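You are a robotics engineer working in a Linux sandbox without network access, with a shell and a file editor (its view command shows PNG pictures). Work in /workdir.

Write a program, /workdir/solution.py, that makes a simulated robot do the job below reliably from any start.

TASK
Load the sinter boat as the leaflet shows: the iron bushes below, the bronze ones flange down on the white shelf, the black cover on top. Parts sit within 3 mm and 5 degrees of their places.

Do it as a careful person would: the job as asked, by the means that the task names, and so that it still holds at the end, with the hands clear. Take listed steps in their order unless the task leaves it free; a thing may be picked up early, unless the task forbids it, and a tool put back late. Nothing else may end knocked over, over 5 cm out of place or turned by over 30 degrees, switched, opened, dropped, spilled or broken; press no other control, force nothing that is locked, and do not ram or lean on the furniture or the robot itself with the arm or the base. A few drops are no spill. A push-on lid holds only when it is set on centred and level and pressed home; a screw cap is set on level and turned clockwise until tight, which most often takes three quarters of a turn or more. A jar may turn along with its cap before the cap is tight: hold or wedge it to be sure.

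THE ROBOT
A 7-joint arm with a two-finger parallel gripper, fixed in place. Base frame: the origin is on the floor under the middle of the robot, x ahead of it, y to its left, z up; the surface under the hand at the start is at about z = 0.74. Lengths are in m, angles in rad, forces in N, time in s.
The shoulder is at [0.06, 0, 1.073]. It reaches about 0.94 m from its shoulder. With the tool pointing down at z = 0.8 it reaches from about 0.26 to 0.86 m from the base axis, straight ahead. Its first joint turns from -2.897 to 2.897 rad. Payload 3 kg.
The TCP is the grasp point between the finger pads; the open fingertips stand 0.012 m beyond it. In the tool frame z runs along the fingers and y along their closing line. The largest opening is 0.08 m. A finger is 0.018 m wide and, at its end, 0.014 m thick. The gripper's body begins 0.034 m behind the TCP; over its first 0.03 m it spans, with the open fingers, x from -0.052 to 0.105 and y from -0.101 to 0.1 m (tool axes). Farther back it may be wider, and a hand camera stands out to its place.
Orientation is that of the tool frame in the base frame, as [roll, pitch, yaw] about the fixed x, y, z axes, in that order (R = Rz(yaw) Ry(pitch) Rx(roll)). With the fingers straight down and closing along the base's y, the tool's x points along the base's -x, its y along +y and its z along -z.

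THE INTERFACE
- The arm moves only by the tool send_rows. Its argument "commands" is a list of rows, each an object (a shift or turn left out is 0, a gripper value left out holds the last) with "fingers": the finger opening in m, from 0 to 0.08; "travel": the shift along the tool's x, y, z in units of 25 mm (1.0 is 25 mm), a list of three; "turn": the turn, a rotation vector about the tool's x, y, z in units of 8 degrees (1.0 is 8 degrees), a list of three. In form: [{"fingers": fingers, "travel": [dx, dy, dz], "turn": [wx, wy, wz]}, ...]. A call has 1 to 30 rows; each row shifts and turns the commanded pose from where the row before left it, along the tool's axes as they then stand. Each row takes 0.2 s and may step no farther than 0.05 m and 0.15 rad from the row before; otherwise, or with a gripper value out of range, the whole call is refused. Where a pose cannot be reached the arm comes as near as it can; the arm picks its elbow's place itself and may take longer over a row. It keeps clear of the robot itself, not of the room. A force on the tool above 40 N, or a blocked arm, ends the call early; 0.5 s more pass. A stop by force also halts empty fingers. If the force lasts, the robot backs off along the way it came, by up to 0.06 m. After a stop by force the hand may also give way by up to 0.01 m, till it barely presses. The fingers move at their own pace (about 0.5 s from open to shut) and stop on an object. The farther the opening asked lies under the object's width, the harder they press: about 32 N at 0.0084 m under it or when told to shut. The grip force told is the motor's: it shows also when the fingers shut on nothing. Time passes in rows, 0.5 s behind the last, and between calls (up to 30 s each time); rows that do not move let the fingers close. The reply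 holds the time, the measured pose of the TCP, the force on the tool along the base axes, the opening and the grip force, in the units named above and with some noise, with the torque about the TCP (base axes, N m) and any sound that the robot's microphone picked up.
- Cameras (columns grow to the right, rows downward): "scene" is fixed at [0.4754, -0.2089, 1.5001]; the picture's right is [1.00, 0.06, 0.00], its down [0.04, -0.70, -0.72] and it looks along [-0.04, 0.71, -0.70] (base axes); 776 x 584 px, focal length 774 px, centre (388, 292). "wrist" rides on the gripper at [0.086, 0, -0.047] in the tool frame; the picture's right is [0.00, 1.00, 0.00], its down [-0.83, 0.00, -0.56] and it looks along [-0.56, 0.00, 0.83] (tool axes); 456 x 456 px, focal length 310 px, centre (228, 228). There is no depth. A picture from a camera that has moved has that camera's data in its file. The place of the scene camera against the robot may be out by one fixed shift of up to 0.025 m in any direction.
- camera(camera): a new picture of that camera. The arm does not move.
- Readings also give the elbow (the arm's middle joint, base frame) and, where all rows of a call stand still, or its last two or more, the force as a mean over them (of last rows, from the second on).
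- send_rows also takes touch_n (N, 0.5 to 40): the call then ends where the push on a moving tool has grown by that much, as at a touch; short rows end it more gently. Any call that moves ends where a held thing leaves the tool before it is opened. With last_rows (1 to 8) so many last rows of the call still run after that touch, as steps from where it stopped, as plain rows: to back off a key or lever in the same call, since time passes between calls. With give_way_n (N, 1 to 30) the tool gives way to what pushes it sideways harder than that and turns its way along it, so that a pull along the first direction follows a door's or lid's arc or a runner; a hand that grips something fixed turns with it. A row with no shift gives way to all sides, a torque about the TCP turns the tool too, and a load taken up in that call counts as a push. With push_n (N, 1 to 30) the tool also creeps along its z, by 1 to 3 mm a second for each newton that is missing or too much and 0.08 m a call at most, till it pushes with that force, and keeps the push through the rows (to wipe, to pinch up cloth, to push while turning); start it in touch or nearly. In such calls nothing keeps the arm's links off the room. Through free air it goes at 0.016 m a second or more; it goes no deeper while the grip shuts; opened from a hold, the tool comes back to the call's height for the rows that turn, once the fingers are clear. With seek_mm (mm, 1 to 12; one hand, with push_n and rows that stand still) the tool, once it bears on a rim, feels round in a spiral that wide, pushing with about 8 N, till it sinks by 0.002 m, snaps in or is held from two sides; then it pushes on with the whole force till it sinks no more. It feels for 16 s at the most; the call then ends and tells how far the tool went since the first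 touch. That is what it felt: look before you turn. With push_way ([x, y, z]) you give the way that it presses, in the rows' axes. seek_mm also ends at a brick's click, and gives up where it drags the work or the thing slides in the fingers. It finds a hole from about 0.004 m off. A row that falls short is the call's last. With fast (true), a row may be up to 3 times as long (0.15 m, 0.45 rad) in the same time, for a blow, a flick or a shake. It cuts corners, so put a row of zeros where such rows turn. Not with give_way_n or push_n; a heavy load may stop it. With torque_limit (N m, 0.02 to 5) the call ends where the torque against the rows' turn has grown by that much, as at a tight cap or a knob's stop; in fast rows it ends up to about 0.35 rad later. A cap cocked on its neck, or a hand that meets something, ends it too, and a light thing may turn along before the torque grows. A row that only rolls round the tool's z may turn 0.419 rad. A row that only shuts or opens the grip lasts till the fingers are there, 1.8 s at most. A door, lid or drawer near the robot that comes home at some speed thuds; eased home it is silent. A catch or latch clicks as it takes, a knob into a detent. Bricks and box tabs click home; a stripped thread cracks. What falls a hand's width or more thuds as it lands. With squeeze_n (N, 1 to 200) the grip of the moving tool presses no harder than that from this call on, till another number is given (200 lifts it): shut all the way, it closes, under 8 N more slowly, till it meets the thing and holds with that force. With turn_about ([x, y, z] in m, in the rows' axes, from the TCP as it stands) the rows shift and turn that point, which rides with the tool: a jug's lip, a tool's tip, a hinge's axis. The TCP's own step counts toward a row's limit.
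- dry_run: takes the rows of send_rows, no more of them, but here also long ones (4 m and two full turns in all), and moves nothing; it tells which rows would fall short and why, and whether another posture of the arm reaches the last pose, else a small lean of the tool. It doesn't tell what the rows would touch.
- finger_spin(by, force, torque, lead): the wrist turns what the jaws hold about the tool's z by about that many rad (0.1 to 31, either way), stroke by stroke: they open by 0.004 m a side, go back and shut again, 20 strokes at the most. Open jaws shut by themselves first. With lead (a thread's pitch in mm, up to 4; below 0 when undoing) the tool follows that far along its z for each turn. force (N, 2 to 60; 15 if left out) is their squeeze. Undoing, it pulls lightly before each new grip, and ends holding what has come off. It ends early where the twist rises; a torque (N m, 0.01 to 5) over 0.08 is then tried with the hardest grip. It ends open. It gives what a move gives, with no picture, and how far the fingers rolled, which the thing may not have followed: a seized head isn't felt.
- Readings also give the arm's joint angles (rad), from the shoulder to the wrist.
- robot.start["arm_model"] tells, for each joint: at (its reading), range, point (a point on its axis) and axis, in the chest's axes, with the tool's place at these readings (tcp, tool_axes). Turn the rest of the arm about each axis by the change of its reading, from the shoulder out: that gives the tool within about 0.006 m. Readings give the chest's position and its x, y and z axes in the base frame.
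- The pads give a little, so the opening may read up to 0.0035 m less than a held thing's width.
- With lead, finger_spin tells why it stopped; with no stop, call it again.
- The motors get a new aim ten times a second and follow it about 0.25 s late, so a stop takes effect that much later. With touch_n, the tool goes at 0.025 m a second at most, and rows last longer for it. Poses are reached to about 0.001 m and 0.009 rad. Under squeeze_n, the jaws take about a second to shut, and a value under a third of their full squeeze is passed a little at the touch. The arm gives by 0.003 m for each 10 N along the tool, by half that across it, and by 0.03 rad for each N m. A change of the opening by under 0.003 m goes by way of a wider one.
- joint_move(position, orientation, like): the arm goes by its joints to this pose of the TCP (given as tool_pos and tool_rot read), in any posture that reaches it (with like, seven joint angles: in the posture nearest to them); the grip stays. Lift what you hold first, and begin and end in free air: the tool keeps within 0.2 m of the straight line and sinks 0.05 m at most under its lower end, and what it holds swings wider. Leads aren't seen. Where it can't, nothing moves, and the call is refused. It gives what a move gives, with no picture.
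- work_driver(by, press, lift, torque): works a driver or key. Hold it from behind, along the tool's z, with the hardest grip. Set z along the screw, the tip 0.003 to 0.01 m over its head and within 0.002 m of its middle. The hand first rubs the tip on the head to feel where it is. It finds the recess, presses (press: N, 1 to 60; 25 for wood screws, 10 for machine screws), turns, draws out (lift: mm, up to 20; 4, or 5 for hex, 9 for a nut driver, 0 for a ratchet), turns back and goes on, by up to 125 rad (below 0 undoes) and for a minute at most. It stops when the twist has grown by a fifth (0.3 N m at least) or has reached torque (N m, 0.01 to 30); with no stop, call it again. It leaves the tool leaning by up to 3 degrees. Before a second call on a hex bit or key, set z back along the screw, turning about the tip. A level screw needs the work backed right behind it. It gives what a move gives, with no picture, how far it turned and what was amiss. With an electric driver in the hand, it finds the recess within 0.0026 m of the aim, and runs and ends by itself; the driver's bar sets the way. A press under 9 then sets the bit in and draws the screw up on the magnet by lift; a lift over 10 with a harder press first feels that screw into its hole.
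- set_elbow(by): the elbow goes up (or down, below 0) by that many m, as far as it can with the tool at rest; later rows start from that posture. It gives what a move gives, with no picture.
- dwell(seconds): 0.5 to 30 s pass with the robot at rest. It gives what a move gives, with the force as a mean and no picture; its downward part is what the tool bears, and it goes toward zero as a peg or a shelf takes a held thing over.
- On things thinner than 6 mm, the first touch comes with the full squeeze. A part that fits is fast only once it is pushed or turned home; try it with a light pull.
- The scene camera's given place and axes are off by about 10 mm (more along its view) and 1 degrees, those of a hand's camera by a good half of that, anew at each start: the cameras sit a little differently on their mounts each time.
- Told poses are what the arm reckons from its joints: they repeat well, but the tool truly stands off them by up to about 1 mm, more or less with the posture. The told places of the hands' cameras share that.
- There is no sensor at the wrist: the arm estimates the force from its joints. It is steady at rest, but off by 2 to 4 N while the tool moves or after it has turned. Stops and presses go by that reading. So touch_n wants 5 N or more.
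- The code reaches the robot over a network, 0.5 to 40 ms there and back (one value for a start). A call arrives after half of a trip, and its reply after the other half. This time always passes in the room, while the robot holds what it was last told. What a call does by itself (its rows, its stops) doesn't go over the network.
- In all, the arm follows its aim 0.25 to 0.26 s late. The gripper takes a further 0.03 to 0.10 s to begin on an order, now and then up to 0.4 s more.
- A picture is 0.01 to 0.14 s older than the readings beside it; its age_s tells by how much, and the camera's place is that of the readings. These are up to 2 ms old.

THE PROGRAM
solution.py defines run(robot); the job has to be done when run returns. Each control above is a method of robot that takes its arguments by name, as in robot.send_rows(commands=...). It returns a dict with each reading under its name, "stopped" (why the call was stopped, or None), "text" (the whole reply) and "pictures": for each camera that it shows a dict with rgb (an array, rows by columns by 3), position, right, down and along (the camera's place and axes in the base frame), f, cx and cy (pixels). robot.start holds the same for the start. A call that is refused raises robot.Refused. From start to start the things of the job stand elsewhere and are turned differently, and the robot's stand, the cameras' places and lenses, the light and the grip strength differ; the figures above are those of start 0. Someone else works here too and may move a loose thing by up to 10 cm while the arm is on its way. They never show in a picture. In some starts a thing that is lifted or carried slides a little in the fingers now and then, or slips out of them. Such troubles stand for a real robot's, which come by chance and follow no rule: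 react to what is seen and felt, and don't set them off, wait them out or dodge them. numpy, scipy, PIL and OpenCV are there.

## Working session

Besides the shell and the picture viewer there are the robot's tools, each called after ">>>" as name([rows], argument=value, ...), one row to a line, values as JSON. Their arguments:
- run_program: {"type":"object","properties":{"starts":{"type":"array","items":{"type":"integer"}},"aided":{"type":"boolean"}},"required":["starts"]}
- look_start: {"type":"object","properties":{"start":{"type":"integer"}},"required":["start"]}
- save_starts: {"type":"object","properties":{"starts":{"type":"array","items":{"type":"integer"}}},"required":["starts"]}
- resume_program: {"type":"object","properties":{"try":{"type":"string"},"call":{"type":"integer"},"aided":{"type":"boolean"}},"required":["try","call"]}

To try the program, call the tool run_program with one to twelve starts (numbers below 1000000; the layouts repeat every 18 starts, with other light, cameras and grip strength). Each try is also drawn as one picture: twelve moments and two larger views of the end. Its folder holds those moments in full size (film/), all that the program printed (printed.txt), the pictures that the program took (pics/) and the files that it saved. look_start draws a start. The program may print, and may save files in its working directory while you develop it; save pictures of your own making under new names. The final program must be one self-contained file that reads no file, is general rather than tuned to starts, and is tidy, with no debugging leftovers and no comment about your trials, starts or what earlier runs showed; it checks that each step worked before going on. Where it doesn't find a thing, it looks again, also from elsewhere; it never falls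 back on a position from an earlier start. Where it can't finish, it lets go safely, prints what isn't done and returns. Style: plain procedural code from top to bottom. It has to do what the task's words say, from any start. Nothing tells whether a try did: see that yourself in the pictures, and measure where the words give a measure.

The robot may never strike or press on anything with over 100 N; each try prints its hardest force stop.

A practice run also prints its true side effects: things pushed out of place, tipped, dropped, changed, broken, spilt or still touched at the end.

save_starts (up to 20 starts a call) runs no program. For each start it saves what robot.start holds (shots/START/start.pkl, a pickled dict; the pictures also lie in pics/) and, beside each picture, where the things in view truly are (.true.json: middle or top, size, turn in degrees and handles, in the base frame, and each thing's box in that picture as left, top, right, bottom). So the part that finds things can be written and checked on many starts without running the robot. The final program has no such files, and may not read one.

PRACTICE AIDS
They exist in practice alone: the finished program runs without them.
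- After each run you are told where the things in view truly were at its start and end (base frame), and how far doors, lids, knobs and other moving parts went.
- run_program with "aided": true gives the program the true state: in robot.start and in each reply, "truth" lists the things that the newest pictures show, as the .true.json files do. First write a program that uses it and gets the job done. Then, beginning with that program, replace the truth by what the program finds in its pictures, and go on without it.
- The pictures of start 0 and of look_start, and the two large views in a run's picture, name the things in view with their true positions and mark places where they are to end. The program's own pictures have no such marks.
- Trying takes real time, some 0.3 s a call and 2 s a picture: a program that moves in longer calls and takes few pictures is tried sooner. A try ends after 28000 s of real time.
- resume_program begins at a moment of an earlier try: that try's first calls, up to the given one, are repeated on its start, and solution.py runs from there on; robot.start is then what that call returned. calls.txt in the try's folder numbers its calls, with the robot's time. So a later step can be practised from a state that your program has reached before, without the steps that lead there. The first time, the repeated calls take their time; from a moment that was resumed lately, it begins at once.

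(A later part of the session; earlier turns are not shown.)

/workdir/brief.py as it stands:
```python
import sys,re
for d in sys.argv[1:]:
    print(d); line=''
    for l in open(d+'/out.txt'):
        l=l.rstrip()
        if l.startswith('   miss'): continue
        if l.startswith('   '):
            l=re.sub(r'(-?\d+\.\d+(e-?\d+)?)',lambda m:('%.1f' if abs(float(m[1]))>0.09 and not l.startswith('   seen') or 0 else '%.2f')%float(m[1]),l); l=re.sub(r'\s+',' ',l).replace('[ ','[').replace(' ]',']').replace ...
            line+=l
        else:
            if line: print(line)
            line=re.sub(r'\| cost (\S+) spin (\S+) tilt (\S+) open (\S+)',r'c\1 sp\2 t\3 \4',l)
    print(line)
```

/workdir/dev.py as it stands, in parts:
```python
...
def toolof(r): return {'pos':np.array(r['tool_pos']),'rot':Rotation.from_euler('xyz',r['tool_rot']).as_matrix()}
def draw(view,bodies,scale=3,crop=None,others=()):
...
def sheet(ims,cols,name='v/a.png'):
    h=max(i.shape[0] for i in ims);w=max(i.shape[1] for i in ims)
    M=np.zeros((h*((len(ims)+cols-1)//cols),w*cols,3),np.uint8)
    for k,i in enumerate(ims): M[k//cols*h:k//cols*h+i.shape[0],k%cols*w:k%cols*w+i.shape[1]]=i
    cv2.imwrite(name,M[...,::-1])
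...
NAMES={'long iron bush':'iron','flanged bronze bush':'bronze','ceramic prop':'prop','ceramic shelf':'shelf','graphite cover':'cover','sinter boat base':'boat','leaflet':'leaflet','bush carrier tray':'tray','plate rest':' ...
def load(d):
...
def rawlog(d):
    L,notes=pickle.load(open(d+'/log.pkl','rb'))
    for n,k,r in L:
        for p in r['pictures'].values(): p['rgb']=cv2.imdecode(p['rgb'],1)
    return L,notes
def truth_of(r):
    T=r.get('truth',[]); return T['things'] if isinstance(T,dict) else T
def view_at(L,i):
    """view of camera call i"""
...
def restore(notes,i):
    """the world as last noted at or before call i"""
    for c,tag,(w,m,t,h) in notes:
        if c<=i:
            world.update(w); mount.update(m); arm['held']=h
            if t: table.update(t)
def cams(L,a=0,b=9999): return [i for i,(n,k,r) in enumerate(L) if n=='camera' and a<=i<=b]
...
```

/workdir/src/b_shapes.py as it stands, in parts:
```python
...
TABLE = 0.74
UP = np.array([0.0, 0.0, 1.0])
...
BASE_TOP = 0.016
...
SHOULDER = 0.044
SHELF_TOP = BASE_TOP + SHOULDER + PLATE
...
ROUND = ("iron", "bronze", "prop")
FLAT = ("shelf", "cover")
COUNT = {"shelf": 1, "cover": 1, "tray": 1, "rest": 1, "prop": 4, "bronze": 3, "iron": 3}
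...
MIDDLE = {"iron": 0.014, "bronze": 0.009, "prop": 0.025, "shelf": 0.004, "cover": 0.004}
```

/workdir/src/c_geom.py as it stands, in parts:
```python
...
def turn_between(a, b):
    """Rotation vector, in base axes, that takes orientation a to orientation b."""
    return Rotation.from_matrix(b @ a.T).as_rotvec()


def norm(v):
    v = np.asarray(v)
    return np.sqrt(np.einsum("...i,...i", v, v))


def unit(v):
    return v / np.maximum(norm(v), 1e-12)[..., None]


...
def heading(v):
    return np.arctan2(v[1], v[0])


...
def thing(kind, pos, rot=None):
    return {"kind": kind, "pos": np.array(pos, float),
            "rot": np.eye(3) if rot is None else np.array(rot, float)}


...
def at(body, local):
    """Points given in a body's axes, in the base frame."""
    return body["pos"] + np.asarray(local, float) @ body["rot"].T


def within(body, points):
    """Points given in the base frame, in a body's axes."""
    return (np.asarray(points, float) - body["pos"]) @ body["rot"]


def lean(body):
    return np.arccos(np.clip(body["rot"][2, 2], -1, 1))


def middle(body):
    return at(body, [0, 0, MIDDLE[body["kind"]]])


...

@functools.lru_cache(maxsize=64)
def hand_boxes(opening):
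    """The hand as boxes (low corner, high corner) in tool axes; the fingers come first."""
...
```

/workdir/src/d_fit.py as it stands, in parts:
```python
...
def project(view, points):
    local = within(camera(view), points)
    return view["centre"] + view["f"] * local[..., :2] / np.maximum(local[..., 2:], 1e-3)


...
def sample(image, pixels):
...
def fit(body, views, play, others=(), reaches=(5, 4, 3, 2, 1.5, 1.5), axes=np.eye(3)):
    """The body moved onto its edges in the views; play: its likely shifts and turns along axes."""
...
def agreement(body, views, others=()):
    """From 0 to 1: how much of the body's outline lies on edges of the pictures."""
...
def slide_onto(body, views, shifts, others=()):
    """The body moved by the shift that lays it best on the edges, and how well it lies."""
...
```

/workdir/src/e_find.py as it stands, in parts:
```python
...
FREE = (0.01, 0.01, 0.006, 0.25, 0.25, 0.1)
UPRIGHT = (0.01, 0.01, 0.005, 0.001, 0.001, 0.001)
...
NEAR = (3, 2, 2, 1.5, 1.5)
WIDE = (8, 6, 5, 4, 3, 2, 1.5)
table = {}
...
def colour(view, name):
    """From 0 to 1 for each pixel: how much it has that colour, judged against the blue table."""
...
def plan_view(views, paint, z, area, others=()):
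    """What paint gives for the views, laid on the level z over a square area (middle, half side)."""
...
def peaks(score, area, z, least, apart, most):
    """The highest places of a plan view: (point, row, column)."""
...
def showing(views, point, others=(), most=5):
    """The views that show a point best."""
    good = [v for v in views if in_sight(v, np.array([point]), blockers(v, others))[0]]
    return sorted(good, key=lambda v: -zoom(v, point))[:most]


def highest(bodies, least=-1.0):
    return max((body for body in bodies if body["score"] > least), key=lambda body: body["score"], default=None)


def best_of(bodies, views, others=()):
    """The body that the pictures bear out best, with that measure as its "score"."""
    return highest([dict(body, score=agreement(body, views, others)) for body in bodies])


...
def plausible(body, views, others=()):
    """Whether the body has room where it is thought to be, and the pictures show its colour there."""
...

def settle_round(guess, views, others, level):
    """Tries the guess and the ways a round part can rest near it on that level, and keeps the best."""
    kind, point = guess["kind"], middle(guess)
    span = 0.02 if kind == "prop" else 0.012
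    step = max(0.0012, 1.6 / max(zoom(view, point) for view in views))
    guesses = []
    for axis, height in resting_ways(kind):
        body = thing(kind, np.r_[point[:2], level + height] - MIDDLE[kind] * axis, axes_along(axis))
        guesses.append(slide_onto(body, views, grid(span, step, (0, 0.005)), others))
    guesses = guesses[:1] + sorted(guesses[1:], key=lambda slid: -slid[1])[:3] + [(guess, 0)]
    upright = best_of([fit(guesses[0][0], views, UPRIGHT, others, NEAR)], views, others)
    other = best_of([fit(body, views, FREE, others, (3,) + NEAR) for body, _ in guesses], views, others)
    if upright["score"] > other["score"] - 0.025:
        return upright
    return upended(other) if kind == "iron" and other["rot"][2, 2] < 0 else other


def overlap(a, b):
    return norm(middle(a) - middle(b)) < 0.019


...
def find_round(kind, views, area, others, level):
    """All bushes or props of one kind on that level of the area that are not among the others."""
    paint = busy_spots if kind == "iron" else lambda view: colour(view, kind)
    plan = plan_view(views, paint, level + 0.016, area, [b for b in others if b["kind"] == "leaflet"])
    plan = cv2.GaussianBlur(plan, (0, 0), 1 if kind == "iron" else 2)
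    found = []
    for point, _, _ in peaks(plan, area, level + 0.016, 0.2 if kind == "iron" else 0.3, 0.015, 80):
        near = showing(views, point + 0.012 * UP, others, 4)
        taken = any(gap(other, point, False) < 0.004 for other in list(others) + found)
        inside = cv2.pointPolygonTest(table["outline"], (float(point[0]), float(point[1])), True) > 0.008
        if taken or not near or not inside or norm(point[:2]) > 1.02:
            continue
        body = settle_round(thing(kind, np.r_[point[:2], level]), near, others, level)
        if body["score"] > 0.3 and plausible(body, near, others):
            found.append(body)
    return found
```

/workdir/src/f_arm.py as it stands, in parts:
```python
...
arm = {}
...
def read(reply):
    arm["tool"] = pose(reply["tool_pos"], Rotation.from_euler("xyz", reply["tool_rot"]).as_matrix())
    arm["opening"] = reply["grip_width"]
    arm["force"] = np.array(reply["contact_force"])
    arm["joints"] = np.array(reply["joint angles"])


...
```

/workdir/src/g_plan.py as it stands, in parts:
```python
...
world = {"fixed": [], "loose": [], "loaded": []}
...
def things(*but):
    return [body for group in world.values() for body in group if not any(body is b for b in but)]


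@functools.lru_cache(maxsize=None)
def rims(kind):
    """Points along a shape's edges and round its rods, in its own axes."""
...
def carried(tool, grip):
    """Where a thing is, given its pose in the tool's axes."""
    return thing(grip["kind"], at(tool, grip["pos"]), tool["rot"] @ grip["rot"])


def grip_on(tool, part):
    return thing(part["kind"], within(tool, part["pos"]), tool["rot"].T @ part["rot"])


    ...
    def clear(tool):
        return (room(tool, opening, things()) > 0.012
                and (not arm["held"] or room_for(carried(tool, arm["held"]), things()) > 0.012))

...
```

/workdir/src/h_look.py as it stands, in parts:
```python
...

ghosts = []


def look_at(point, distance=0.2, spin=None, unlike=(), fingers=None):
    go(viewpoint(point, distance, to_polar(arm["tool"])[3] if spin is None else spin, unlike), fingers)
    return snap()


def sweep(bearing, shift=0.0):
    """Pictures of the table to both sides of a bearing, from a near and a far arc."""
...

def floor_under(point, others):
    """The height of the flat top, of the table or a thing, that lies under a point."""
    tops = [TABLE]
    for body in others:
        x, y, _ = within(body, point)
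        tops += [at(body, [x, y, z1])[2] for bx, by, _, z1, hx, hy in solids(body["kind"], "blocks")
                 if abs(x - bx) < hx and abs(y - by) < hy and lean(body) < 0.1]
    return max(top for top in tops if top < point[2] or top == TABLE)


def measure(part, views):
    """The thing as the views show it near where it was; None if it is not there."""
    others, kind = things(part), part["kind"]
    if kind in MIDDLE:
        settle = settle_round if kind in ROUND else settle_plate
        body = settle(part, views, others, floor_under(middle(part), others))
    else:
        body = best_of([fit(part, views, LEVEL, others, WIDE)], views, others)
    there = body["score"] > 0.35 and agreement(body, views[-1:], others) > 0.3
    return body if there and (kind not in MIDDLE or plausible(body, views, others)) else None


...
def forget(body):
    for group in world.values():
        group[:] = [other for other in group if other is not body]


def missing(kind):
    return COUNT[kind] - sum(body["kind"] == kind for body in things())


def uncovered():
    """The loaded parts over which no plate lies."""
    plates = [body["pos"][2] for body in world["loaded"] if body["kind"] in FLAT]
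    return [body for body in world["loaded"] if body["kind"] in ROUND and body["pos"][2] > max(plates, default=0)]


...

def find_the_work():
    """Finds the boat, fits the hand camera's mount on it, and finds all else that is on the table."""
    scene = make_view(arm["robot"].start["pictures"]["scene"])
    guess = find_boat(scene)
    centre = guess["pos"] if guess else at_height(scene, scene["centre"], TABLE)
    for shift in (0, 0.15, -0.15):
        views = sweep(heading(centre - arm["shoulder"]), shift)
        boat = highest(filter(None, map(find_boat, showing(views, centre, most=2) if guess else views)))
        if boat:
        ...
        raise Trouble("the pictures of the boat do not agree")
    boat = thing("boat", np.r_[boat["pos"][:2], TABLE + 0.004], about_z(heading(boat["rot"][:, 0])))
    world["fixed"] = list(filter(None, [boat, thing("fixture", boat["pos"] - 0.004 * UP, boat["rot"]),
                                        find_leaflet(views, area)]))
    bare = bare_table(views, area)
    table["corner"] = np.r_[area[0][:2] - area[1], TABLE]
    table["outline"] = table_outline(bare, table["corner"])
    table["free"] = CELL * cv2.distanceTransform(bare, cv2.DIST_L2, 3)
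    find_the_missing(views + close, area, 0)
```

View /workdir/v/a.png

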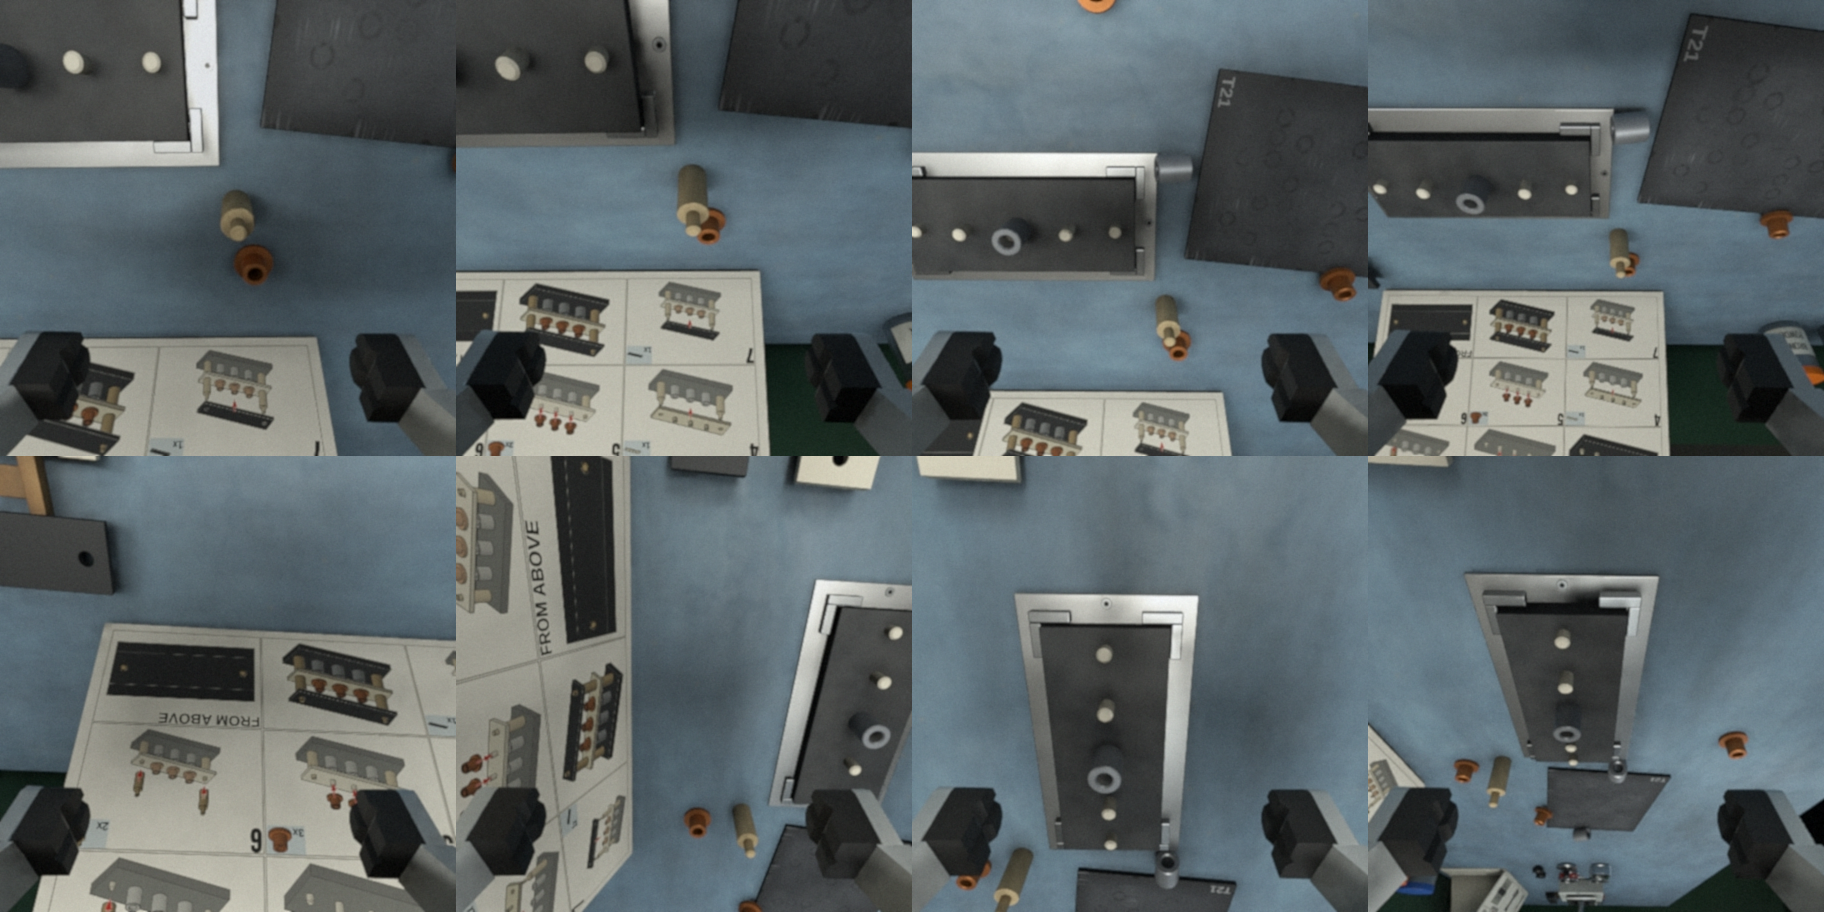

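```bash
cd /workdir && cat > t17.py <<'E'
exec(open('dev.py').read())
L,N=rawlog('runs/014_start8')
V=[view_at(L,i) for i in cams(L,48,56)]
print([v['call'] for v in V])
restore(N,47)
site=toolof(L[47][2])['pos']; point=np.r_[site[:2],0.76]
others=things()
found=find_round('iron',V[:3],(point,0.26),others,TABLE)
for b in found: print(middle(b),np.degrees(lean(b)),b['score'])
true=np.array([0.647,0.356,0.758])
plan=plan_view(V[:3],busy_spots,TABLE+0.016,(point,0.26),[b for b in others if b['kind']=='leaflet'])
plan=cv2.GaussianBlur(plan,(0,0),1)
for p,r,c in peaks(plan,(point,0.26),TABLE+0.016,0.2,0.015,80):
    if norm(p-true)<0.04: print('peak',p,plan[r,c])
b=settle_round(thing('iron',np.r_[true[:2],TABLE]),V[:3],others,TABLE); print(middle(b),np.degrees(lean(b)),b['score'],plausible(b,V[:3],others))
b2=settle_round(thing('iron',np.r_[true[:2],TABLE+0.006]),V[:3],others,TABLE+0.006); print(middle(b2),np.degrees(lean(b2)),b2['score'],plausible(b2,V[:3],others))
sheet([draw(v,[],4,(true,150)) for v in V[:3]]+[draw(v,[b],4,(true,150)) for v in V[:3]],3)
E
python3 t17.py
```

```text
[51, 53, 55]
[0.6794 0.1396 0.7567] 86.96629724868102 0.3187035166532054
peak [0.6585 0.364  0.756 ] 1.0052545
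peak [0.6345 0.352  0.756 ] 0.8810515
[0.6469 0.3579 0.7525] 88.39271588696006 0.32516452655549594 True
[0.6475 0.3548 0.7598] 89.27827614897058 0.278175512026954 True
```

View /workdir/v/a.png

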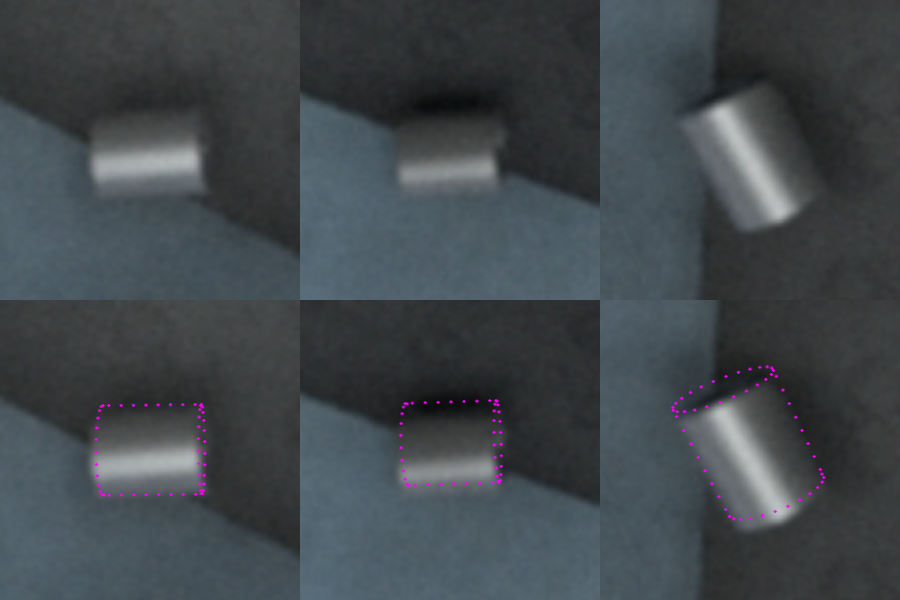

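```bash
cd /workdir && python3 brief.py runs/014_start13 | cut -c1-110; cat > t17.py <<'E'
exec(open('dev.py').read())
L,N=rawlog('runs/014_start13')
for c,tag,(w,m,t,h) in N:
    if c<300: print(c,tag,[(b['pos'].round(3).tolist(),round(np.degrees(lean(b))),round(float(b['score']),2)) for b in w['loose'] if b['kind']=='bronze'])
T=[]
for n,k,r in L[:40]:
    for t in truth_of(r):
        if NAMES.get(t['name'])=='bronze' and t['centre'] not in T: T.append(t['centre'])
print(T)
ims=[view_at(L,i)['rgb'].astype(np.uint8) for i in (188,190,216,218,254,256) if L[i][0]=='camera']
sheet(ims,3)
E
python3 t17.py
```

```text
runs/014_start13
#38 t68 found le0.84 sh0.67 co0.83 tr0.86 re0.74 pr0.79 pr0.73 pr0.72 pr0.67 br0.65 ir0.70 ir0.67 ir0.67 mount
#46 t111 iron (0.473 0.117 0.740) lean 0 s0.68 c0.0 sp1.6 t0 39/23.6 slip [0.2 -1.9 1.1] peg [0.09 0.3 0.] sea
#62 t135 iron (0.800 0.078 0.740) lean 0 s0.72 c0.1 sp0.3 t0 39/23.6 slip [0.2 0.1 0.6] peg [0 0.4 0.] seat [0
TROUBLE 77 the fingers did not shut on the iron
#93 t192 iron (0.811 0.011 0.740) lean 0 s0.76 c0.1 sp0.3 t0 39/23.6 slip [0.1 -0.02 0.4] peg [-0.4 0.5 0.] se
#109 t221 prop (0.528 0.018 0.740) lean 0 s0.72 c0.0 sp0.8 t0 37/21.1 slip [0.07 0.9 0.2] peg [-0.6 0.2 0.] se
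#125 t246 prop (0.549 -0.196 0.740) lean 0 s0.76 c0.0 sp1.0 t0 37/21.1 slip [0.2 0.5 2.5] peg [-0.8 0.7 0.] se
#145 t276 shelf (0.561 -0.379 0.740) lean 0 s0.71 c0.5 sp2.8 t0 69/53.6 slip [0.08 0.05 0.07] peg [-1.1 0.4 0.
#161 t302 bronze (0.674 0.337 0.745) lean 0 s0.75 c0.1 sp1.6 t0 35/19.2 #162 send_rows 18 {} 305.3 [0.7, 0.3, 
TROUBLE 162 a move stopped: stopped in row 10: the held thing left the tool; the commanded pose is now the mea
#178 t336 bronze (0.502 0.177 0.740) lean 0 s0.77 c0.1 sp1.6 t0 35/19.2 slip [0.1 0.8 0.6] peg [-1.2 0.3 0.] s
TROUBLE 190 the bronze is not where it was
#206 t386 bronze (0.672 0.334 0.746) lean 0 s0.77 c0.1 sp1.6 t0 35/18.9 slip [0.8 -1.1 4.1] peg [-0.8 -0.04 0.
TROUBLE 218 the bronze is not where it was
TROUBLE 256 the bronze is not where it was
#303 t561 bronze (0.849 0.407 0.740) lean 0 s0.71 c2.6 sp3.1 t40 35/18.9 slip [0.06 0.8 0.9] peg [-0.8 0.3 0.]
#320 t589 prop (0.478 0.012 0.740) lean 0 s0.77 c0.0 sp1.6 t0 37/21.1 slip [0.1 -0.2 0.3] peg [-0.7 -0.04 0.] 
#336 t612 prop (0.605 -0.210 0.740) lean 0 s0.75 c0.0 sp1.6 t0 37/21.1 slip [0.1 0.8 0.3] peg [-0.7 0.7 0.] se
#356 t642 cover (0.797 -0.215 0.754) lean 0 s0.75 c1.3 sp1.9 t-8 69/53.6 slip [0.2 0.6 0.1] peg [-0.6 0.6 0.] 
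Done []
clock 653 real 511 cpu 89 calls 365
38 found [([0.674, 0.336, 0.747], 0, 0.65)]
46 took [([0.674, 0.336, 0.747], 0, 0.65)]
62 took [([0.674, 0.336, 0.747], 0, 0.65)]
93 took [([0.674, 0.336, 0.747], 0, 0.65)]
109 took [([0.674, 0.336, 0.747], 0, 0.65)]
125 took [([0.674, 0.336, 0.747], 0, 0.65)]
145 took [([0.674, 0.336, 0.747], 0, 0.65)]
161 took []
178 took [([0.849, 0.408, 0.739], 0, 0.48)]
206 took [([0.849, 0.407, 0.74], 0, 0.43)]
[[0.675, 0.335, 0.757], [0.85, 0.406, 0.751], [0.503, 0.176, 0.751]]
```

View /workdir/v/a.png

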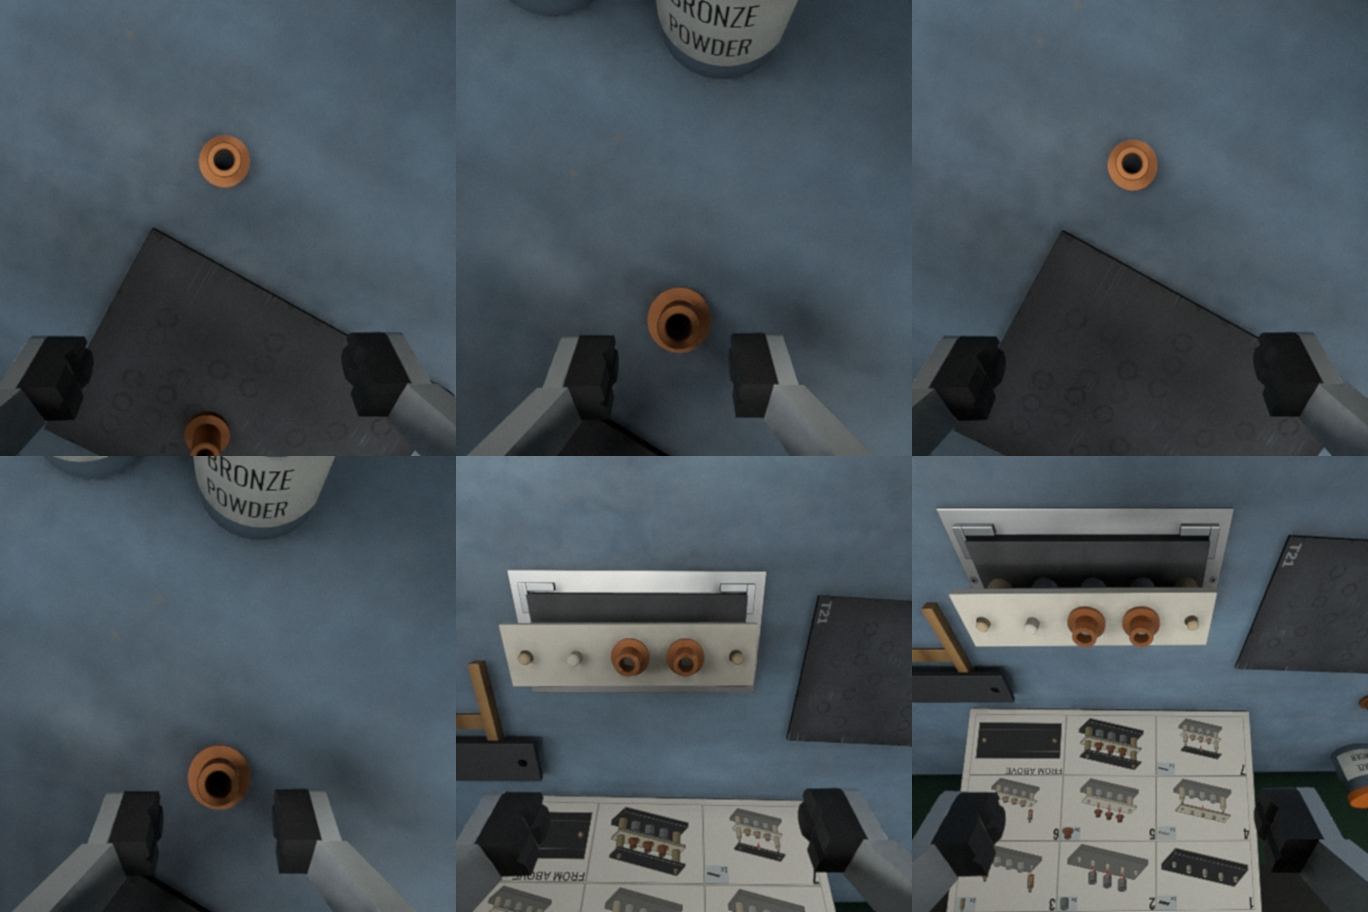

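```bash
cd /workdir && cat > t17.py <<'E'
exec(open('dev.py').read())
L,N=rawlog('runs/014_start13')
V=[view_at(L,i) for i in (188,190)]
restore(N,178)
print(table['colour'])
part=[b for b in world['loose'] if b['kind']=='bronze'][0]
others=things(part)
b=settle_round(part,V,others,TABLE); print(b['pos'],np.degrees(lean(b)),b['score'],agreement(b,V[-1:],others),plausible(b,V,others))
for v in V:
    points = at(b, [(0.007 * np.cos(t), 0.007 * np.sin(t), 0.009 * k) for t in range(6) for k in (0.4, 1.0, 1.6)])
    px=project(v,points); print(sample(colour(v,'bronze'),px).round(1)); w,g,l=v['shades']; print(sample(w,px).round(2),sample(g,px).round(2))
    points = at(b, [(0.013 * np.cos(t), 0.013 * np.sin(t), 0.004) for t in range(6)])
    px=project(v,points); print(sample(w,px).round(2),sample(g,px).round(2))
V=[view_at(L,i) for i in cams(L,0,38)]
restore(N,38)
for true in ([0.85,0.406,0.74],[0.503,0.176,0.74]):
    true=np.array(true); others=[b for b in things()]
    near=showing(V,true+0.028*UP,others,4)
    b=settle_round(thing('bronze',true),near,others,TABLE); print([v['call'] for v in near],b['pos'],np.degrees(lean(b)),b['score'],plausible(b,near,others))
E
python3 t17.py
```

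```text
[ 80.  95. 107.]
[0.8492 0.4075 0.7461] 175.8559205416359 0.8741965898075758 0.8504962407954337 False
[1.  1.  1.  1.  1.  1.  1.  1.  0.9 1.  1.  0.5 1.  1.  1.  1.  1.  1. ]
[1.1  1.11 1.11 1.11 1.11 1.1  1.02 0.75 0.5  1.01 0.65 0.34 1.12 1.12 1.09 1.09 1.1  1.1 ] [ 0.    0.    0.   -0.   -0.   -0.   -0.06 -0.1  -0.09 -0.07 -0.09 -0.05 -0.01 -0.02 -0.03 -0.    0.    0.01]
[1.17 1.14 1.22 1.19 1.21 1.21] [ 0.01  0.02 -0.    0.01 -0.01 -0.  ]
[1. 1. 0. 1. 1. 1. 1. 1. 1. 1. 1. 1. 1. 1. 1. 1. 1. 1.]
[0.55 0.5  0.38 1.19 1.17 1.16 1.16 1.23 1.32 1.19 1.21 1.22 1.18 1.18 1.18 1.33 1.16 0.9 ] [-0.17 -0.18 -0.   -0.   -0.01 -0.01 -0.01 -0.    0.01 -0.01 -0.02 -0.03 -0.01  0.    0.   -0.1  -0.12 -0.12]
[1.35 1.19 1.18 1.2  1.39 1.31] [ 0.03 -0.   -0.02 -0.01  0.05  0.04]
[24, 26, 22, 2] [0.8459 0.4064 0.7494] 112.80103740021381 0.4341448353128074 False
[4, 6, 2] [0.5015 0.1764 0.7479] 168.22644267769812 0.7835509972118265 False
```

```bash
cd /workdir && cp -r src src_v1 && python3 - <<'E'
import re
def sub(f,a,b,count=1):
    s=open('src/'+f).read(); assert a in s,(f,a); open('src/'+f,'w').write(s.replace(a,b,count))
def cut(f,start,end):
    s=open('src/'+f).read(); i=s.index(start); j=s.index(end,i+1); open('src/'+f,'w').write(s[:i]+s[j:]); return s[i:j]
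r=cut('g_plan.py','@functools.lru_cache(maxsize=None)\ndef rims','@functools.lru_cache(maxsize=64)\ndef hand_shape')
fl=cut('h_look.py','def floor_under','def measure')
sub('c_geom.py','@functools.lru_cache(maxsize=64)\ndef hand_boxes',r+fl+'@functools.lru_cache(maxsize=64)\ndef hand_boxes')

sub('e_find.py','''def settle_round(''','''def grounded(body, views, others):
    """The body with its score, which is lessened where it would sink into the table or float."""
    lowest = at(body, rims(body["kind"]))[:, 2].min()
    sunk, afloat = TABLE - lowest, min(0.008, lowest - floor_under(middle(body), others))
    return dict(body, score=agreement(body, views, others) - 25 * max(0, sunk - 0.0025, afloat - 0.0035))


def settle_round(''')
sub('e_find.py','''    upright = best_of([fit(guesses[0][0], views, UPRIGHT, others, NEAR)], views, others)
    other = best_of([fit(body, views, FREE, others, (3,) + NEAR) for body, _ in guesses], views, others)
''','''    upright = grounded(fit(guesses[0][0], views, UPRIGHT, others, NEAR), views, others)
    other = highest(grounded(fit(body, views, FREE, others, (3,) + NEAR), views, others) for body, _ in guesses)
''')
sub('e_find.py','''def highest(bodies, least=-1.0):''','''def highest(bodies, least=-np.inf):''')
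sub('e_find.py','''        if body["score"] > 0.3 and plausible(body, near, others):''','''        if body["score"] > 0.24 and plausible(body, near, others):''')
E
cat t8.py par.sh
```

```text
# offline: plan the grasps of all parts from the truth of a survey log
exec(open('dev.py').read())
def world_from(V,T):
    pass
for d in sys.argv[1:]:
    L,V,T,_=load(d); t0=time.time()
    mount['shift']=np.zeros(3);mount['turn']=np.eye(3)
    it=iter(V)
    def go(*a,**k): pass
    def snap(): return next(it)
    class R: start=L[0][2]
    arm['robot']=R
    find_the_work()
    print(d,' '.join('%s%.2f'%(b['kind'][:2],b.get('score',0)) for b in world['fixed'][2:]+world['loose']),'%.0fs'%(time.time()-t0))
    pickle.dump((world,mount,table),open(d+'/world.pkl','wb'))
#!/bin/bash
s=$1; shift; printf '%s\n' "$@" | OMP_NUM_THREADS=1 OPENBLAS_NUM_THREADS=1 xargs -P2 -I{} sh -c "python3 $s {} 2>&1 | cat > /tmp/par_\$\$.txt; cat /tmp/par_\$\$.txt"
```

```bash
cd /workdir && python3 - <<'E'
s=open('src/h_look.py').read()
i=s.index('def uncovered'); j=s.index('def find_the_work')
s=s[:i]+'''def covered(body):
    """Whether a loaded plate lies over a loaded part."""
    return any(other["kind"] in FLAT and other["pos"][2] > body["pos"][2] + 0.02 for other in world["loaded"])


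def drop_the_gone(views, area):
    """Forgets the things in the area that the views show to be no longer there."""
    for body in world["loose"] + world["loaded"][::-1]:
        loose = any(body is other for other in world["loose"])
        near = showing(views, body["pos"] + 0.065 * UP, things(body), 3)
        if len(near) > 1 and np.abs(body["pos"] - area[0])[:2].max() < area[1] and (loose or not covered(body)):
            found = measure(body, near[::-1])
            if found and loose:
                body.update(found)
            elif not found or norm(middle(found) - middle(body)) > 0.007:
                forget(body)


def candidates(kind, views, area):
    """What might be a missing thing, on the table, the boat or the stack; the likeliest first."""
    boat = world["fixed"][0]
    levels = [(TABLE, area)]
    if kind in MIDDLE and norm((boat["pos"] - area[0])[:2]) < area[1] + 0.1:
        heights = [boat["pos"][2] + z for z in (BASE_TOP, SHELF_TOP, SHELF_TOP + SHOULDER)]
        levels += [(z, (boat["pos"], 0.18)) for z in heights
                   if z == heights[0] or any(body["pos"][2] + 0.06 > z for body in world["loaded"])]
    found = []
    for level, where in levels:
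        if missing(kind) > sum(body["score"] > SURE for body in found):
            found += (find_round if kind in ROUND else find_slab)(kind, views, where, things(), level)
    return sorted(found, key=lambda body: 0.06 * norm(body["pos"] - area[0]) / area[1] - body["score"]
                  + 0.15 * sum(norm(middle(body) - ghost) < 0.02 for ghost in ghosts if kind in MIDDLE))


def confirmed(part):
    """A part that was poorly seen, as two closer views show it; None if it is not there."""
    views = []
    try:
        for _ in range(2):
            views.append(look_at(middle(part), 0.2 if part["kind"] in ROUND else 0.25, unlike=views, fingers=0.08))
    except Trouble:
        return None
    return highest(filter(None, [measure(part, views)]), 0.42)


def clashes(part):
    """Whether a bush or prop would take the same room as a known one."""
    return part["kind"] in ROUND and any(overlap(part, other) for other in things() if other["kind"] in ROUND)


def find_the_missing(views, area):
    """Adds the missing things that the views show; takes a closer look at the doubtful ones."""
    for kind in COUNT:
        doubts = 0
        for body in candidates(kind, views, area) if missing(kind) else []:
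            if not missing(kind) or doubts == 4 or clashes(body):
                continue
            if kind in MIDDLE and body["score"] < SURE:
                seen, body = body, confirmed(body)
                if not body or clashes(body):
                    ghosts.append(middle(seen))
                    doubts += 1
                    continue
            world["loose"].append(body)


def search(point):
    """Looks round a point from three sides and brings what is known of that place up to date."""
    out = (point - arm["shoulder"]) * [1, 1, 0]
    point = np.r_[(point - unit(out) * max(0, norm(out) - 0.82))[:2], TABLE + 0.02]
    views = []
    for _ in range(3):
        views.append(look_at(point, 0.3, unlike=views, fingers=0.08))
    drop_the_gone(views, (point, 0.18))
    find_the_missing(views, (point, 0.26))


def search_everywhere(shift):
    boat = world["fixed"][0]
    views = sweep(heading(boat["pos"] - arm["shoulder"]), shift)
    drop_the_gone(views, (boat["pos"], 0.62))
    find_the_missing(views, (boat["pos"], 0.62))


'''+s[j:]
s=s.replace("find_the_missing(views + close, area, 0)","find_the_missing(views + close, area)")
s=s.replace("ghosts = []\n","SURE = 0.55  # a thing with a lower score is looked at again before it is believed\nghosts = []  # places where a part seemed to be and was not\n")
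open('src/h_look.py','w').write(s)
E
cat > t8.py <<'E'
# offline survey: candidates against the truth
exec(open('dev.py').read())
for d in sys.argv[1:]:
    L,V,T,_=load(d); t0=time.time(); V=[v for v in V if v['call']<=38]
    T=[]
    for n,k,r in L[:39]:
        for t in truth_of(r):
            if t['name'] in NAMES and not any(u['centre']==t['centre'] for u in T): T.append(t)
    it=iter(V)
    def go(*a,**k): pass
    def snap(): return next(it)
    class R: start=L[0][2]
    arm['robot']=R
    def err(b):
        c=at(b,[0,0,{'iron':.014,'bronze':.011,'prop':.03,'shelf':.01,'cover':.004}.get(b['kind'],0)])
        return min(norm((c-t['centre'])[:3 if b['kind'] in MIDDLE else 2]) for t in T if NAMES[t['name']]==b['kind'])
    out=[]
    _c=candidates
    def candidates(kind,views,area):
        F=_c(kind,views,area)
        out.append(kind[:2]+':'+' '.join('%s%d'%('' if err(b)<0.005 else '~' if err(b)<0.015 else 'X',100*b['score']) for b in F[:COUNT[kind]+3])); return F
    def confirmed(b): return b if err(b)<0.015 else None
    find_the_work()
    print(d[5:],' | '.join(out),[k for k in COUNT if missing(k)],'%.0fs'%(time.time()-t0))
E
./par.sh t8.py runs/007_start* runs/009_start6 runs/010_start* runs/014_start*
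```

```text
007_start0 sh:75 | co:88 X39 | tr:79 | re:82 | pr:81 81 75 68 | br:69 65 63 | ir:66 67 68 [] 36s
007_start11 sh:74 | co:82 X57 X38 X37 | tr:89 | re:81 | pr:83 78 73 70 | br:75 68 50 | ir:70 64 62 X32 X29 [] 40s
007_start13 sh:67 | co:81 X39 | tr:85 | re:68 | pr:75 75 74 66 | br:69 66 43 | ir:70 66 65 X33 X29 X26 [] 35s
007_start15 sh:75 | co:86 X37 X39 X35 | tr:90 | re:86 | pr:74 74 69 69 | br:80 76 57 | ir:64 66 62 X29 X28 [] 40s
007_start3 sh:76 | co:87 X38 X35 | tr:76 | re:72 | pr:77 78 75 73 | br:73 50 49 | ir:72 72 61 X28 [] 35s
007_start2 sh:66 | co:76 X39 | tr:79 X37 | re:64 | pr:73 71 69 69 | br:68 63 58 | ir:64 60 53 [] 49s
007_start5 sh:74 | co:86 X40 X36 | tr:81 | re:65 | pr:83 80 79 75 | br:76 71 61 | ir:71 66 66 [] 34s
007_start6 sh:78 | co:90 X38 X38 | tr:89 | re:67 | pr:86 81 80 76 | br:85 73 70 | ir:69 65 59 X28 X24 [] 33s
007_start7 sh:69 | co:80 X36 | tr:78 | re:65 | pr:74 74 71 66 | br:66 51 49 | ir:61 61 51 X25 [] 44s
007_start8 sh:63 | co:77 X39 | tr:80 | re:58 | pr:75 70 69 69 | br:69 53 42 | ir:62 62 51 X35 X26 [] 40s
009_start6 sh:76 | co:90 X40 X40 X37 | tr:89 | re:67 | pr:85 85 82 74 | br:84 76 71 | ir:71 65 61 X33 [] 40s
010_start1 sh:76 | co:87 | tr:81 | re:78 | pr:78 76 74 74 | br:82 71 51 | ir:73 72 64 X32 X29 X24 [] 40s
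010_start12 sh:76 | co:89 X37 X39 | tr:83 | re:74 | pr:82 74 73 71 | br:76 75 67 | ir:71 70 68 X29 [] 34s
010_start14 sh:73 | co:82 X39 | tr:80 | re:73 | pr:84 76 74 69 | br:72 67 59 | ir:65 56 55 X25 [] 35s
014_start0 sh:77 | co:89 | tr:77 | re:85 | pr:83 83 75 70 | br:70 64 65 | ir:69 70 65 [] 35s
010_start7 sh:72 | co:79 X38 | tr:77 | re:68 | pr:75 74 70 70 | br:67 52 51 | ir:62 60 49 X25 [] 39s
014_start13 sh:67 | co:82 X36 X35 X35 | tr:86 | re:74 | pr:78 72 71 67 | br:70 65 39 | ir:70 67 66 X34 X28 [] 27s
014_start11 sh:73 | co:83 X56 X56 X38 | tr:86 | re:80 | pr:82 77 72 70 | br:74 68 51 | ir:72 64 63 X34 [] 30s
014_start2 sh:66 | co:75 X39 | tr:75 X38 | re:63 | pr:78 70 69 69 | br:70 63 57 | ir:64 62 56 X26 [] 29s
014_start3 sh:77 | co:89 X38 | tr:81 | re:75 | pr:80 77 76 73 | br:76 52 49 | ir:76 70 61 X39 X32 [] 29s
014_start8 sh:64 | co:76 X36 | tr:80 | re:57 | pr:74 73 70 70 | br:62 51 44 | ir:65 63 49 X25 [] 36s
```

```bash
cd /workdir && sed -i 's/^SURE = 0.55/SURE = 0.6/' src/h_look.py && cat > t18.py <<'E'
exec(open('dev.py').read())
def in_hand(view):
    tool = view["tool"]; views=[dict(view, margin=0.0005)]
    body = carried(tool, arm["held"])
    body = slide_onto(body, views, np.outer(np.arange(-0.012, 0.0031, 0.0004), UP))[0]
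    axes = np.column_stack([np.cross(tool["rot"][:, 1], UP), tool["rot"][:, 1], UP])
    play = (0.0001, 0.0001, 0.002, 0.002, 0.003, 0.002) if body["kind"] in ROUND else (0.002, 0.0002, 0.002, 0.01, 0.1, 0.01)
    b=fit(body, views, play, (), NEAR if body['kind'] in ROUND else WIDE, axes)
    return grip_on(tool, b),agreement(b,views)
R={}
for d in sys.argv[1:]:
    L,N=rawlog(d); arm.clear()
    for c,tag,(w,m,t,h) in N:
        if tag!='took' or c+2>=len(L): continue
        nxt=[i for i in cams(L,c+1,c+4)]
        if not nxt: continue
        v0=view_at(L,c); restore(N,c); v1=view_at(L,nxt[0])
        if v1['opening']<0.012 or abs(v1['opening']-v0['opening'])>0.002: continue
        tr=[]
        for i,v in ((c,v0),(nxt[0],v1)):
            T=[within(v['tool'],t['centre']) for t in truth_of(L[i][2]) if NAMES.get(t['name'])==h['kind'] and norm(np.array(t['centre'])-v['tool']['pos'])<0.03]
            tr.append(T[0] if T else np.full(3,np.nan))
        (a,sa),(b,sb)=in_hand(v0),in_hand(v1)
        dm=(middle(b)-middle(a))@v1['tool']['rot'].T*1000; dt=(tr[1]-tr[0])@v1['tool']['rot'].T*1000
        first=(middle(a)-middle(h))@v1['tool']['rot'].T*1000
        R.setdefault(h['kind'],[]).append([first[2],dm[2],dt[2],dm[2]-dt[2],sa,sb])
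        if abs(dm[2])>0.7 or abs(dt[2])>1.5 or abs(first[2])>1.5: print(d[5:],c,h['kind'],'first %.1f'%first[2],dm.round(1),dt.round(1),'%.2f %.2f'%(sa,sb))
for k,v in R.items(): print(k,len(v),'mean',np.nanmean(v,0).round(2),'sd',np.nanstd(v,0).round(2),'min',np.nanmin(v,0).round(2))
E
python3 t18.py runs/010_start* runs/014_start*
```

```text
010_start1 83 iron first -3.0 [ 0.  0. -0.] [ 1.6  0.3 -0.5] 0.65 0.63
010_start14 115 prop first 2.7 [-0.  -0.  -0.2] [-0.1 -0.6  0.4] 0.30 0.24
010_start14 153 bronze first 1.6 [-0.   0.  -0.6] [ 0.4 -0.1 -0.1] 0.65 0.51
010_start14 204 prop first 2.0 [-0.   0.  -0.1] [ 0.1  0.2 -0.1] 0.46 0.42
010_start14 242 cover first 0.3 [ 0.  -0.  -2.2] [-0.2 -0.1  0.5] 0.42 0.44
010_start7 167 iron first -0.0 [ 0.1  0.1 -4.4] [0.2 1.9 0.4] 0.56 0.69
014_start11 46 iron first 1.6 [ 0.  0. -0.] [ 0.1 -0.   0.7] 0.58 0.53
014_start11 137 prop first 1.5 [ 0.  -0.  -0.2] [-0.9 -0.1  0. ] 0.59 0.64
014_start11 258 prop first 1.5 [ 0.  0. -0.] [-0.2  0.   0.4] 0.60 0.59
014_start11 278 cover first 0.4 [ 0.   0.2 -4.3] [-0.2 -0.9 -3.6] 0.66 0.74
014_start11 296 cover first 0.2 [ 0.   0.  -5.5] [ 0.9 -1.5 -5.3] 0.71 0.77
014_start13 206 bronze first -0.0 [-0.1 -0.  -2.7] [ 0.6  0.9 -2.3] 0.71 0.65
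014_start13 303 bronze first -3.1 [ 0.1 -0.1  0.4] [ 0.7 -1.7  0.6] 0.51 0.57
014_start2 159 bronze first 1.8 [-0.  0.  0.] [ 0.1 -0.6 -0.2] 0.54 0.49
014_start2 207 prop first 0.5 [-0.  -0.   0.9] [-0.4  0.5  0.2] 0.49 0.55
014_start8 130 iron first -0.1 [ 0.1  0.1 -4.5] [-0.2 -1.1 -0.1] 0.36 0.81
014_start8 177 iron first 0.0 [-0.1  0.9 -3.8] [-0.5  0.1 -0.2] 0.63 0.79
014_start8 195 prop first 0.4 [0.  0.  0.9] [-0.5 -0.4 -0.4] 0.60 0.53
iron 30 mean [ 0.07 -0.44  0.02 -0.47  0.56  0.6 ] sd [0.89 1.26 0.31 1.31 0.1  0.09] min [-2.97 -4.46 -0.54 -4.81  0.35  0.43]
prop 37 mean [ 0.7   0.04 -0.02  0.06  0.63  0.61] sd [0.63 0.25 0.3  0.41 0.11 0.11] min [-0.42 -0.19 -0.45 -0.8   0.3   0.24]
shelf 9 mean [ 0.1  -0.    0.15 -0.16  0.58  0.54] sd [0.48 0.12 0.29 0.3  0.14 0.13] min [-0.65 -0.2  -0.48 -0.68  0.23  0.21]
bronze 27 mean [ 0.37 -0.14 -0.2   0.06  0.62  0.59] sd [0.94 0.54 0.53 0.31 0.1  0.09] min [-3.11 -2.7  -2.34 -0.51  0.45  0.35]
cover 10 mean [ 0.09 -1.26 -0.82 -0.44  0.65  0.64] sd [0.31 1.93 1.89 0.85 0.11 0.11] min [-0.44 -5.52 -5.3  -2.72  0.42  0.44]
```

```bash
cd /workdir && cat > t19.py <<'E'
exec(open('t18.py').read().split('R={}')[0])
for d in sys.argv[1:]:
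    L,N=rawlog(d); arm.clear()
    for c,tag,(w,m,t,h) in N:
        if tag!='took' or c+2>=len(L) or h['kind'] not in FLAT: continue
        nxt=[i for i in cams(L,c+1,c+4)]
        if not nxt: continue
        v0=view_at(L,c); restore(N,c); v1=view_at(L,nxt[0])
        if v1['opening']<0.012 or abs(v1['opening']-v0['opening'])>0.002: continue
        s=''
        for v in (v0,v1):
            a,sa=in_hand(v); s+=' | %s %s %.2f'%((1000*(a['pos']-h['pos'])).round(1),np.degrees(turn_between(h['rot'],a['rot'])).round(1),sa)
        print(d[5:],c,h['kind'],s)
E
python3 t19.py runs/010_start* runs/014_start*
```

```text
010_start1 141 shelf  | [ 1.5  0.  -0.6] [-0.  -0.   0.1] 0.70 | [ 1.5  0.  -0.5] [ 0.  -0.   0.1] 0.64
010_start1 249 cover  | [ 1.2  0.1 -0.2] [-0.   0.1  0.2] 0.76 | [ 0.9  0.1 -0.2] [-0.1  0.2  0.2] 0.66
010_start12 136 shelf  | [ 0.4 -0.  -0.4] [ 0.2 -0.  -0. ] 0.63 | [ 0.4 -0.  -0.4] [ 0.3 -0.  -0. ] 0.64
010_start12 261 cover  | [ 0.9  0.  -0.7] [0.  0.2 0. ] 0.78 | [ 1.  -0.  -0.6] [0.1 0.3 0.1] 0.73
010_start14 136 shelf  | [-0.1 -0.5  0.4] [-0.1  0.1 -0.2] 0.63 | [-0.  -0.4  0.4] [-0.3  0.1 -0.3] 0.56
010_start14 242 cover  | [-0.2 -0.  -0.3] [-0.  -0.4 -0.1] 0.42 | [-0.1 -0.   1.9] [-0.   0.1 -0.1] 0.44
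010_start7 242 shelf  | [ 1.3 -0.2 -0.8] [-0.2 -0.3 -0.1] 0.59 | [ 1.4 -0.3 -0.8] [-0.2 -0.3  0. ] 0.52
010_start7 351 cover  | [-0.  0.  0.] [ 0.  -0.1 -0.1] 0.51 | [ 0.3 -0.   0.2] [0.4 0.1 0.1] 0.52
014_start0 144 shelf  | [0.3 0.2 0.7] [0.6 0.  0.2] 0.23 | [0.9 0.2 0.4] [0.6 0.6 0.1] 0.21
014_start0 258 cover  | [0.  0.2 0.1] [-0.6  0.4  0.1] 0.65 | [0.1 0.2 0.2] [-0.8  0.4  0. ] 0.57
014_start11 178 shelf  | [-1.   0.2 -0.4] [-0.  -0.   0.1] 0.64 | [-1.   0.1 -0.3] [-0.1  0.1  0.1] 0.64
014_start11 278 cover  | [ 0.2  0.1 -0.4] [-0.2  0.6 -0.1] 0.66 | [0.1 0.1 3.8] [-0.1  0.7  0. ] 0.74
014_start11 296 cover  | [ 0.2  0.1 -0.2] [0.1 0.  0. ] 0.71 | [0.2 0.1 5.4] [-0.   0.2  0.1] 0.77
014_start11 338 cover  | [-0.2  0.2  0.1] [-0.2  0.4  0. ] 0.60 | [-0.5  0.1  0.2] [0.  0.6 0. ] 0.66
014_start13 145 shelf  | [ 1.1  0.2 -0.1] [-0.4 -0.1  0.1] 0.70 | [1.1 0.2 0. ] [-0.4 -0.   0.1] 0.60
014_start13 356 cover  | [1.2 0.2 0. ] [-0.3  0.3  0.1] 0.64 | [0.5 0.2 0.2] [-0.2  0.3  0.1] 0.54
014_start2 143 shelf  | [-1.   0.4  0.3] [ 0.2 -0.3 -0.1] 0.53 | [-1.   0.4  0.3] [ 0.4 -0.4 -0.1] 0.56
014_start8 238 shelf  | [-0.2  0.2  0.2] [-0.  -0.1 -0. ] 0.55 | [-0.2  0.3  0.4] [-0.   0.1 -0.1] 0.50
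014_start8 411 cover  | [-0.1  0.2  0.4] [ 0.  -0.   0.1] 0.73 | [-0.1  0.2  0.5] [-0.1  0.1  0.1] 0.75
```

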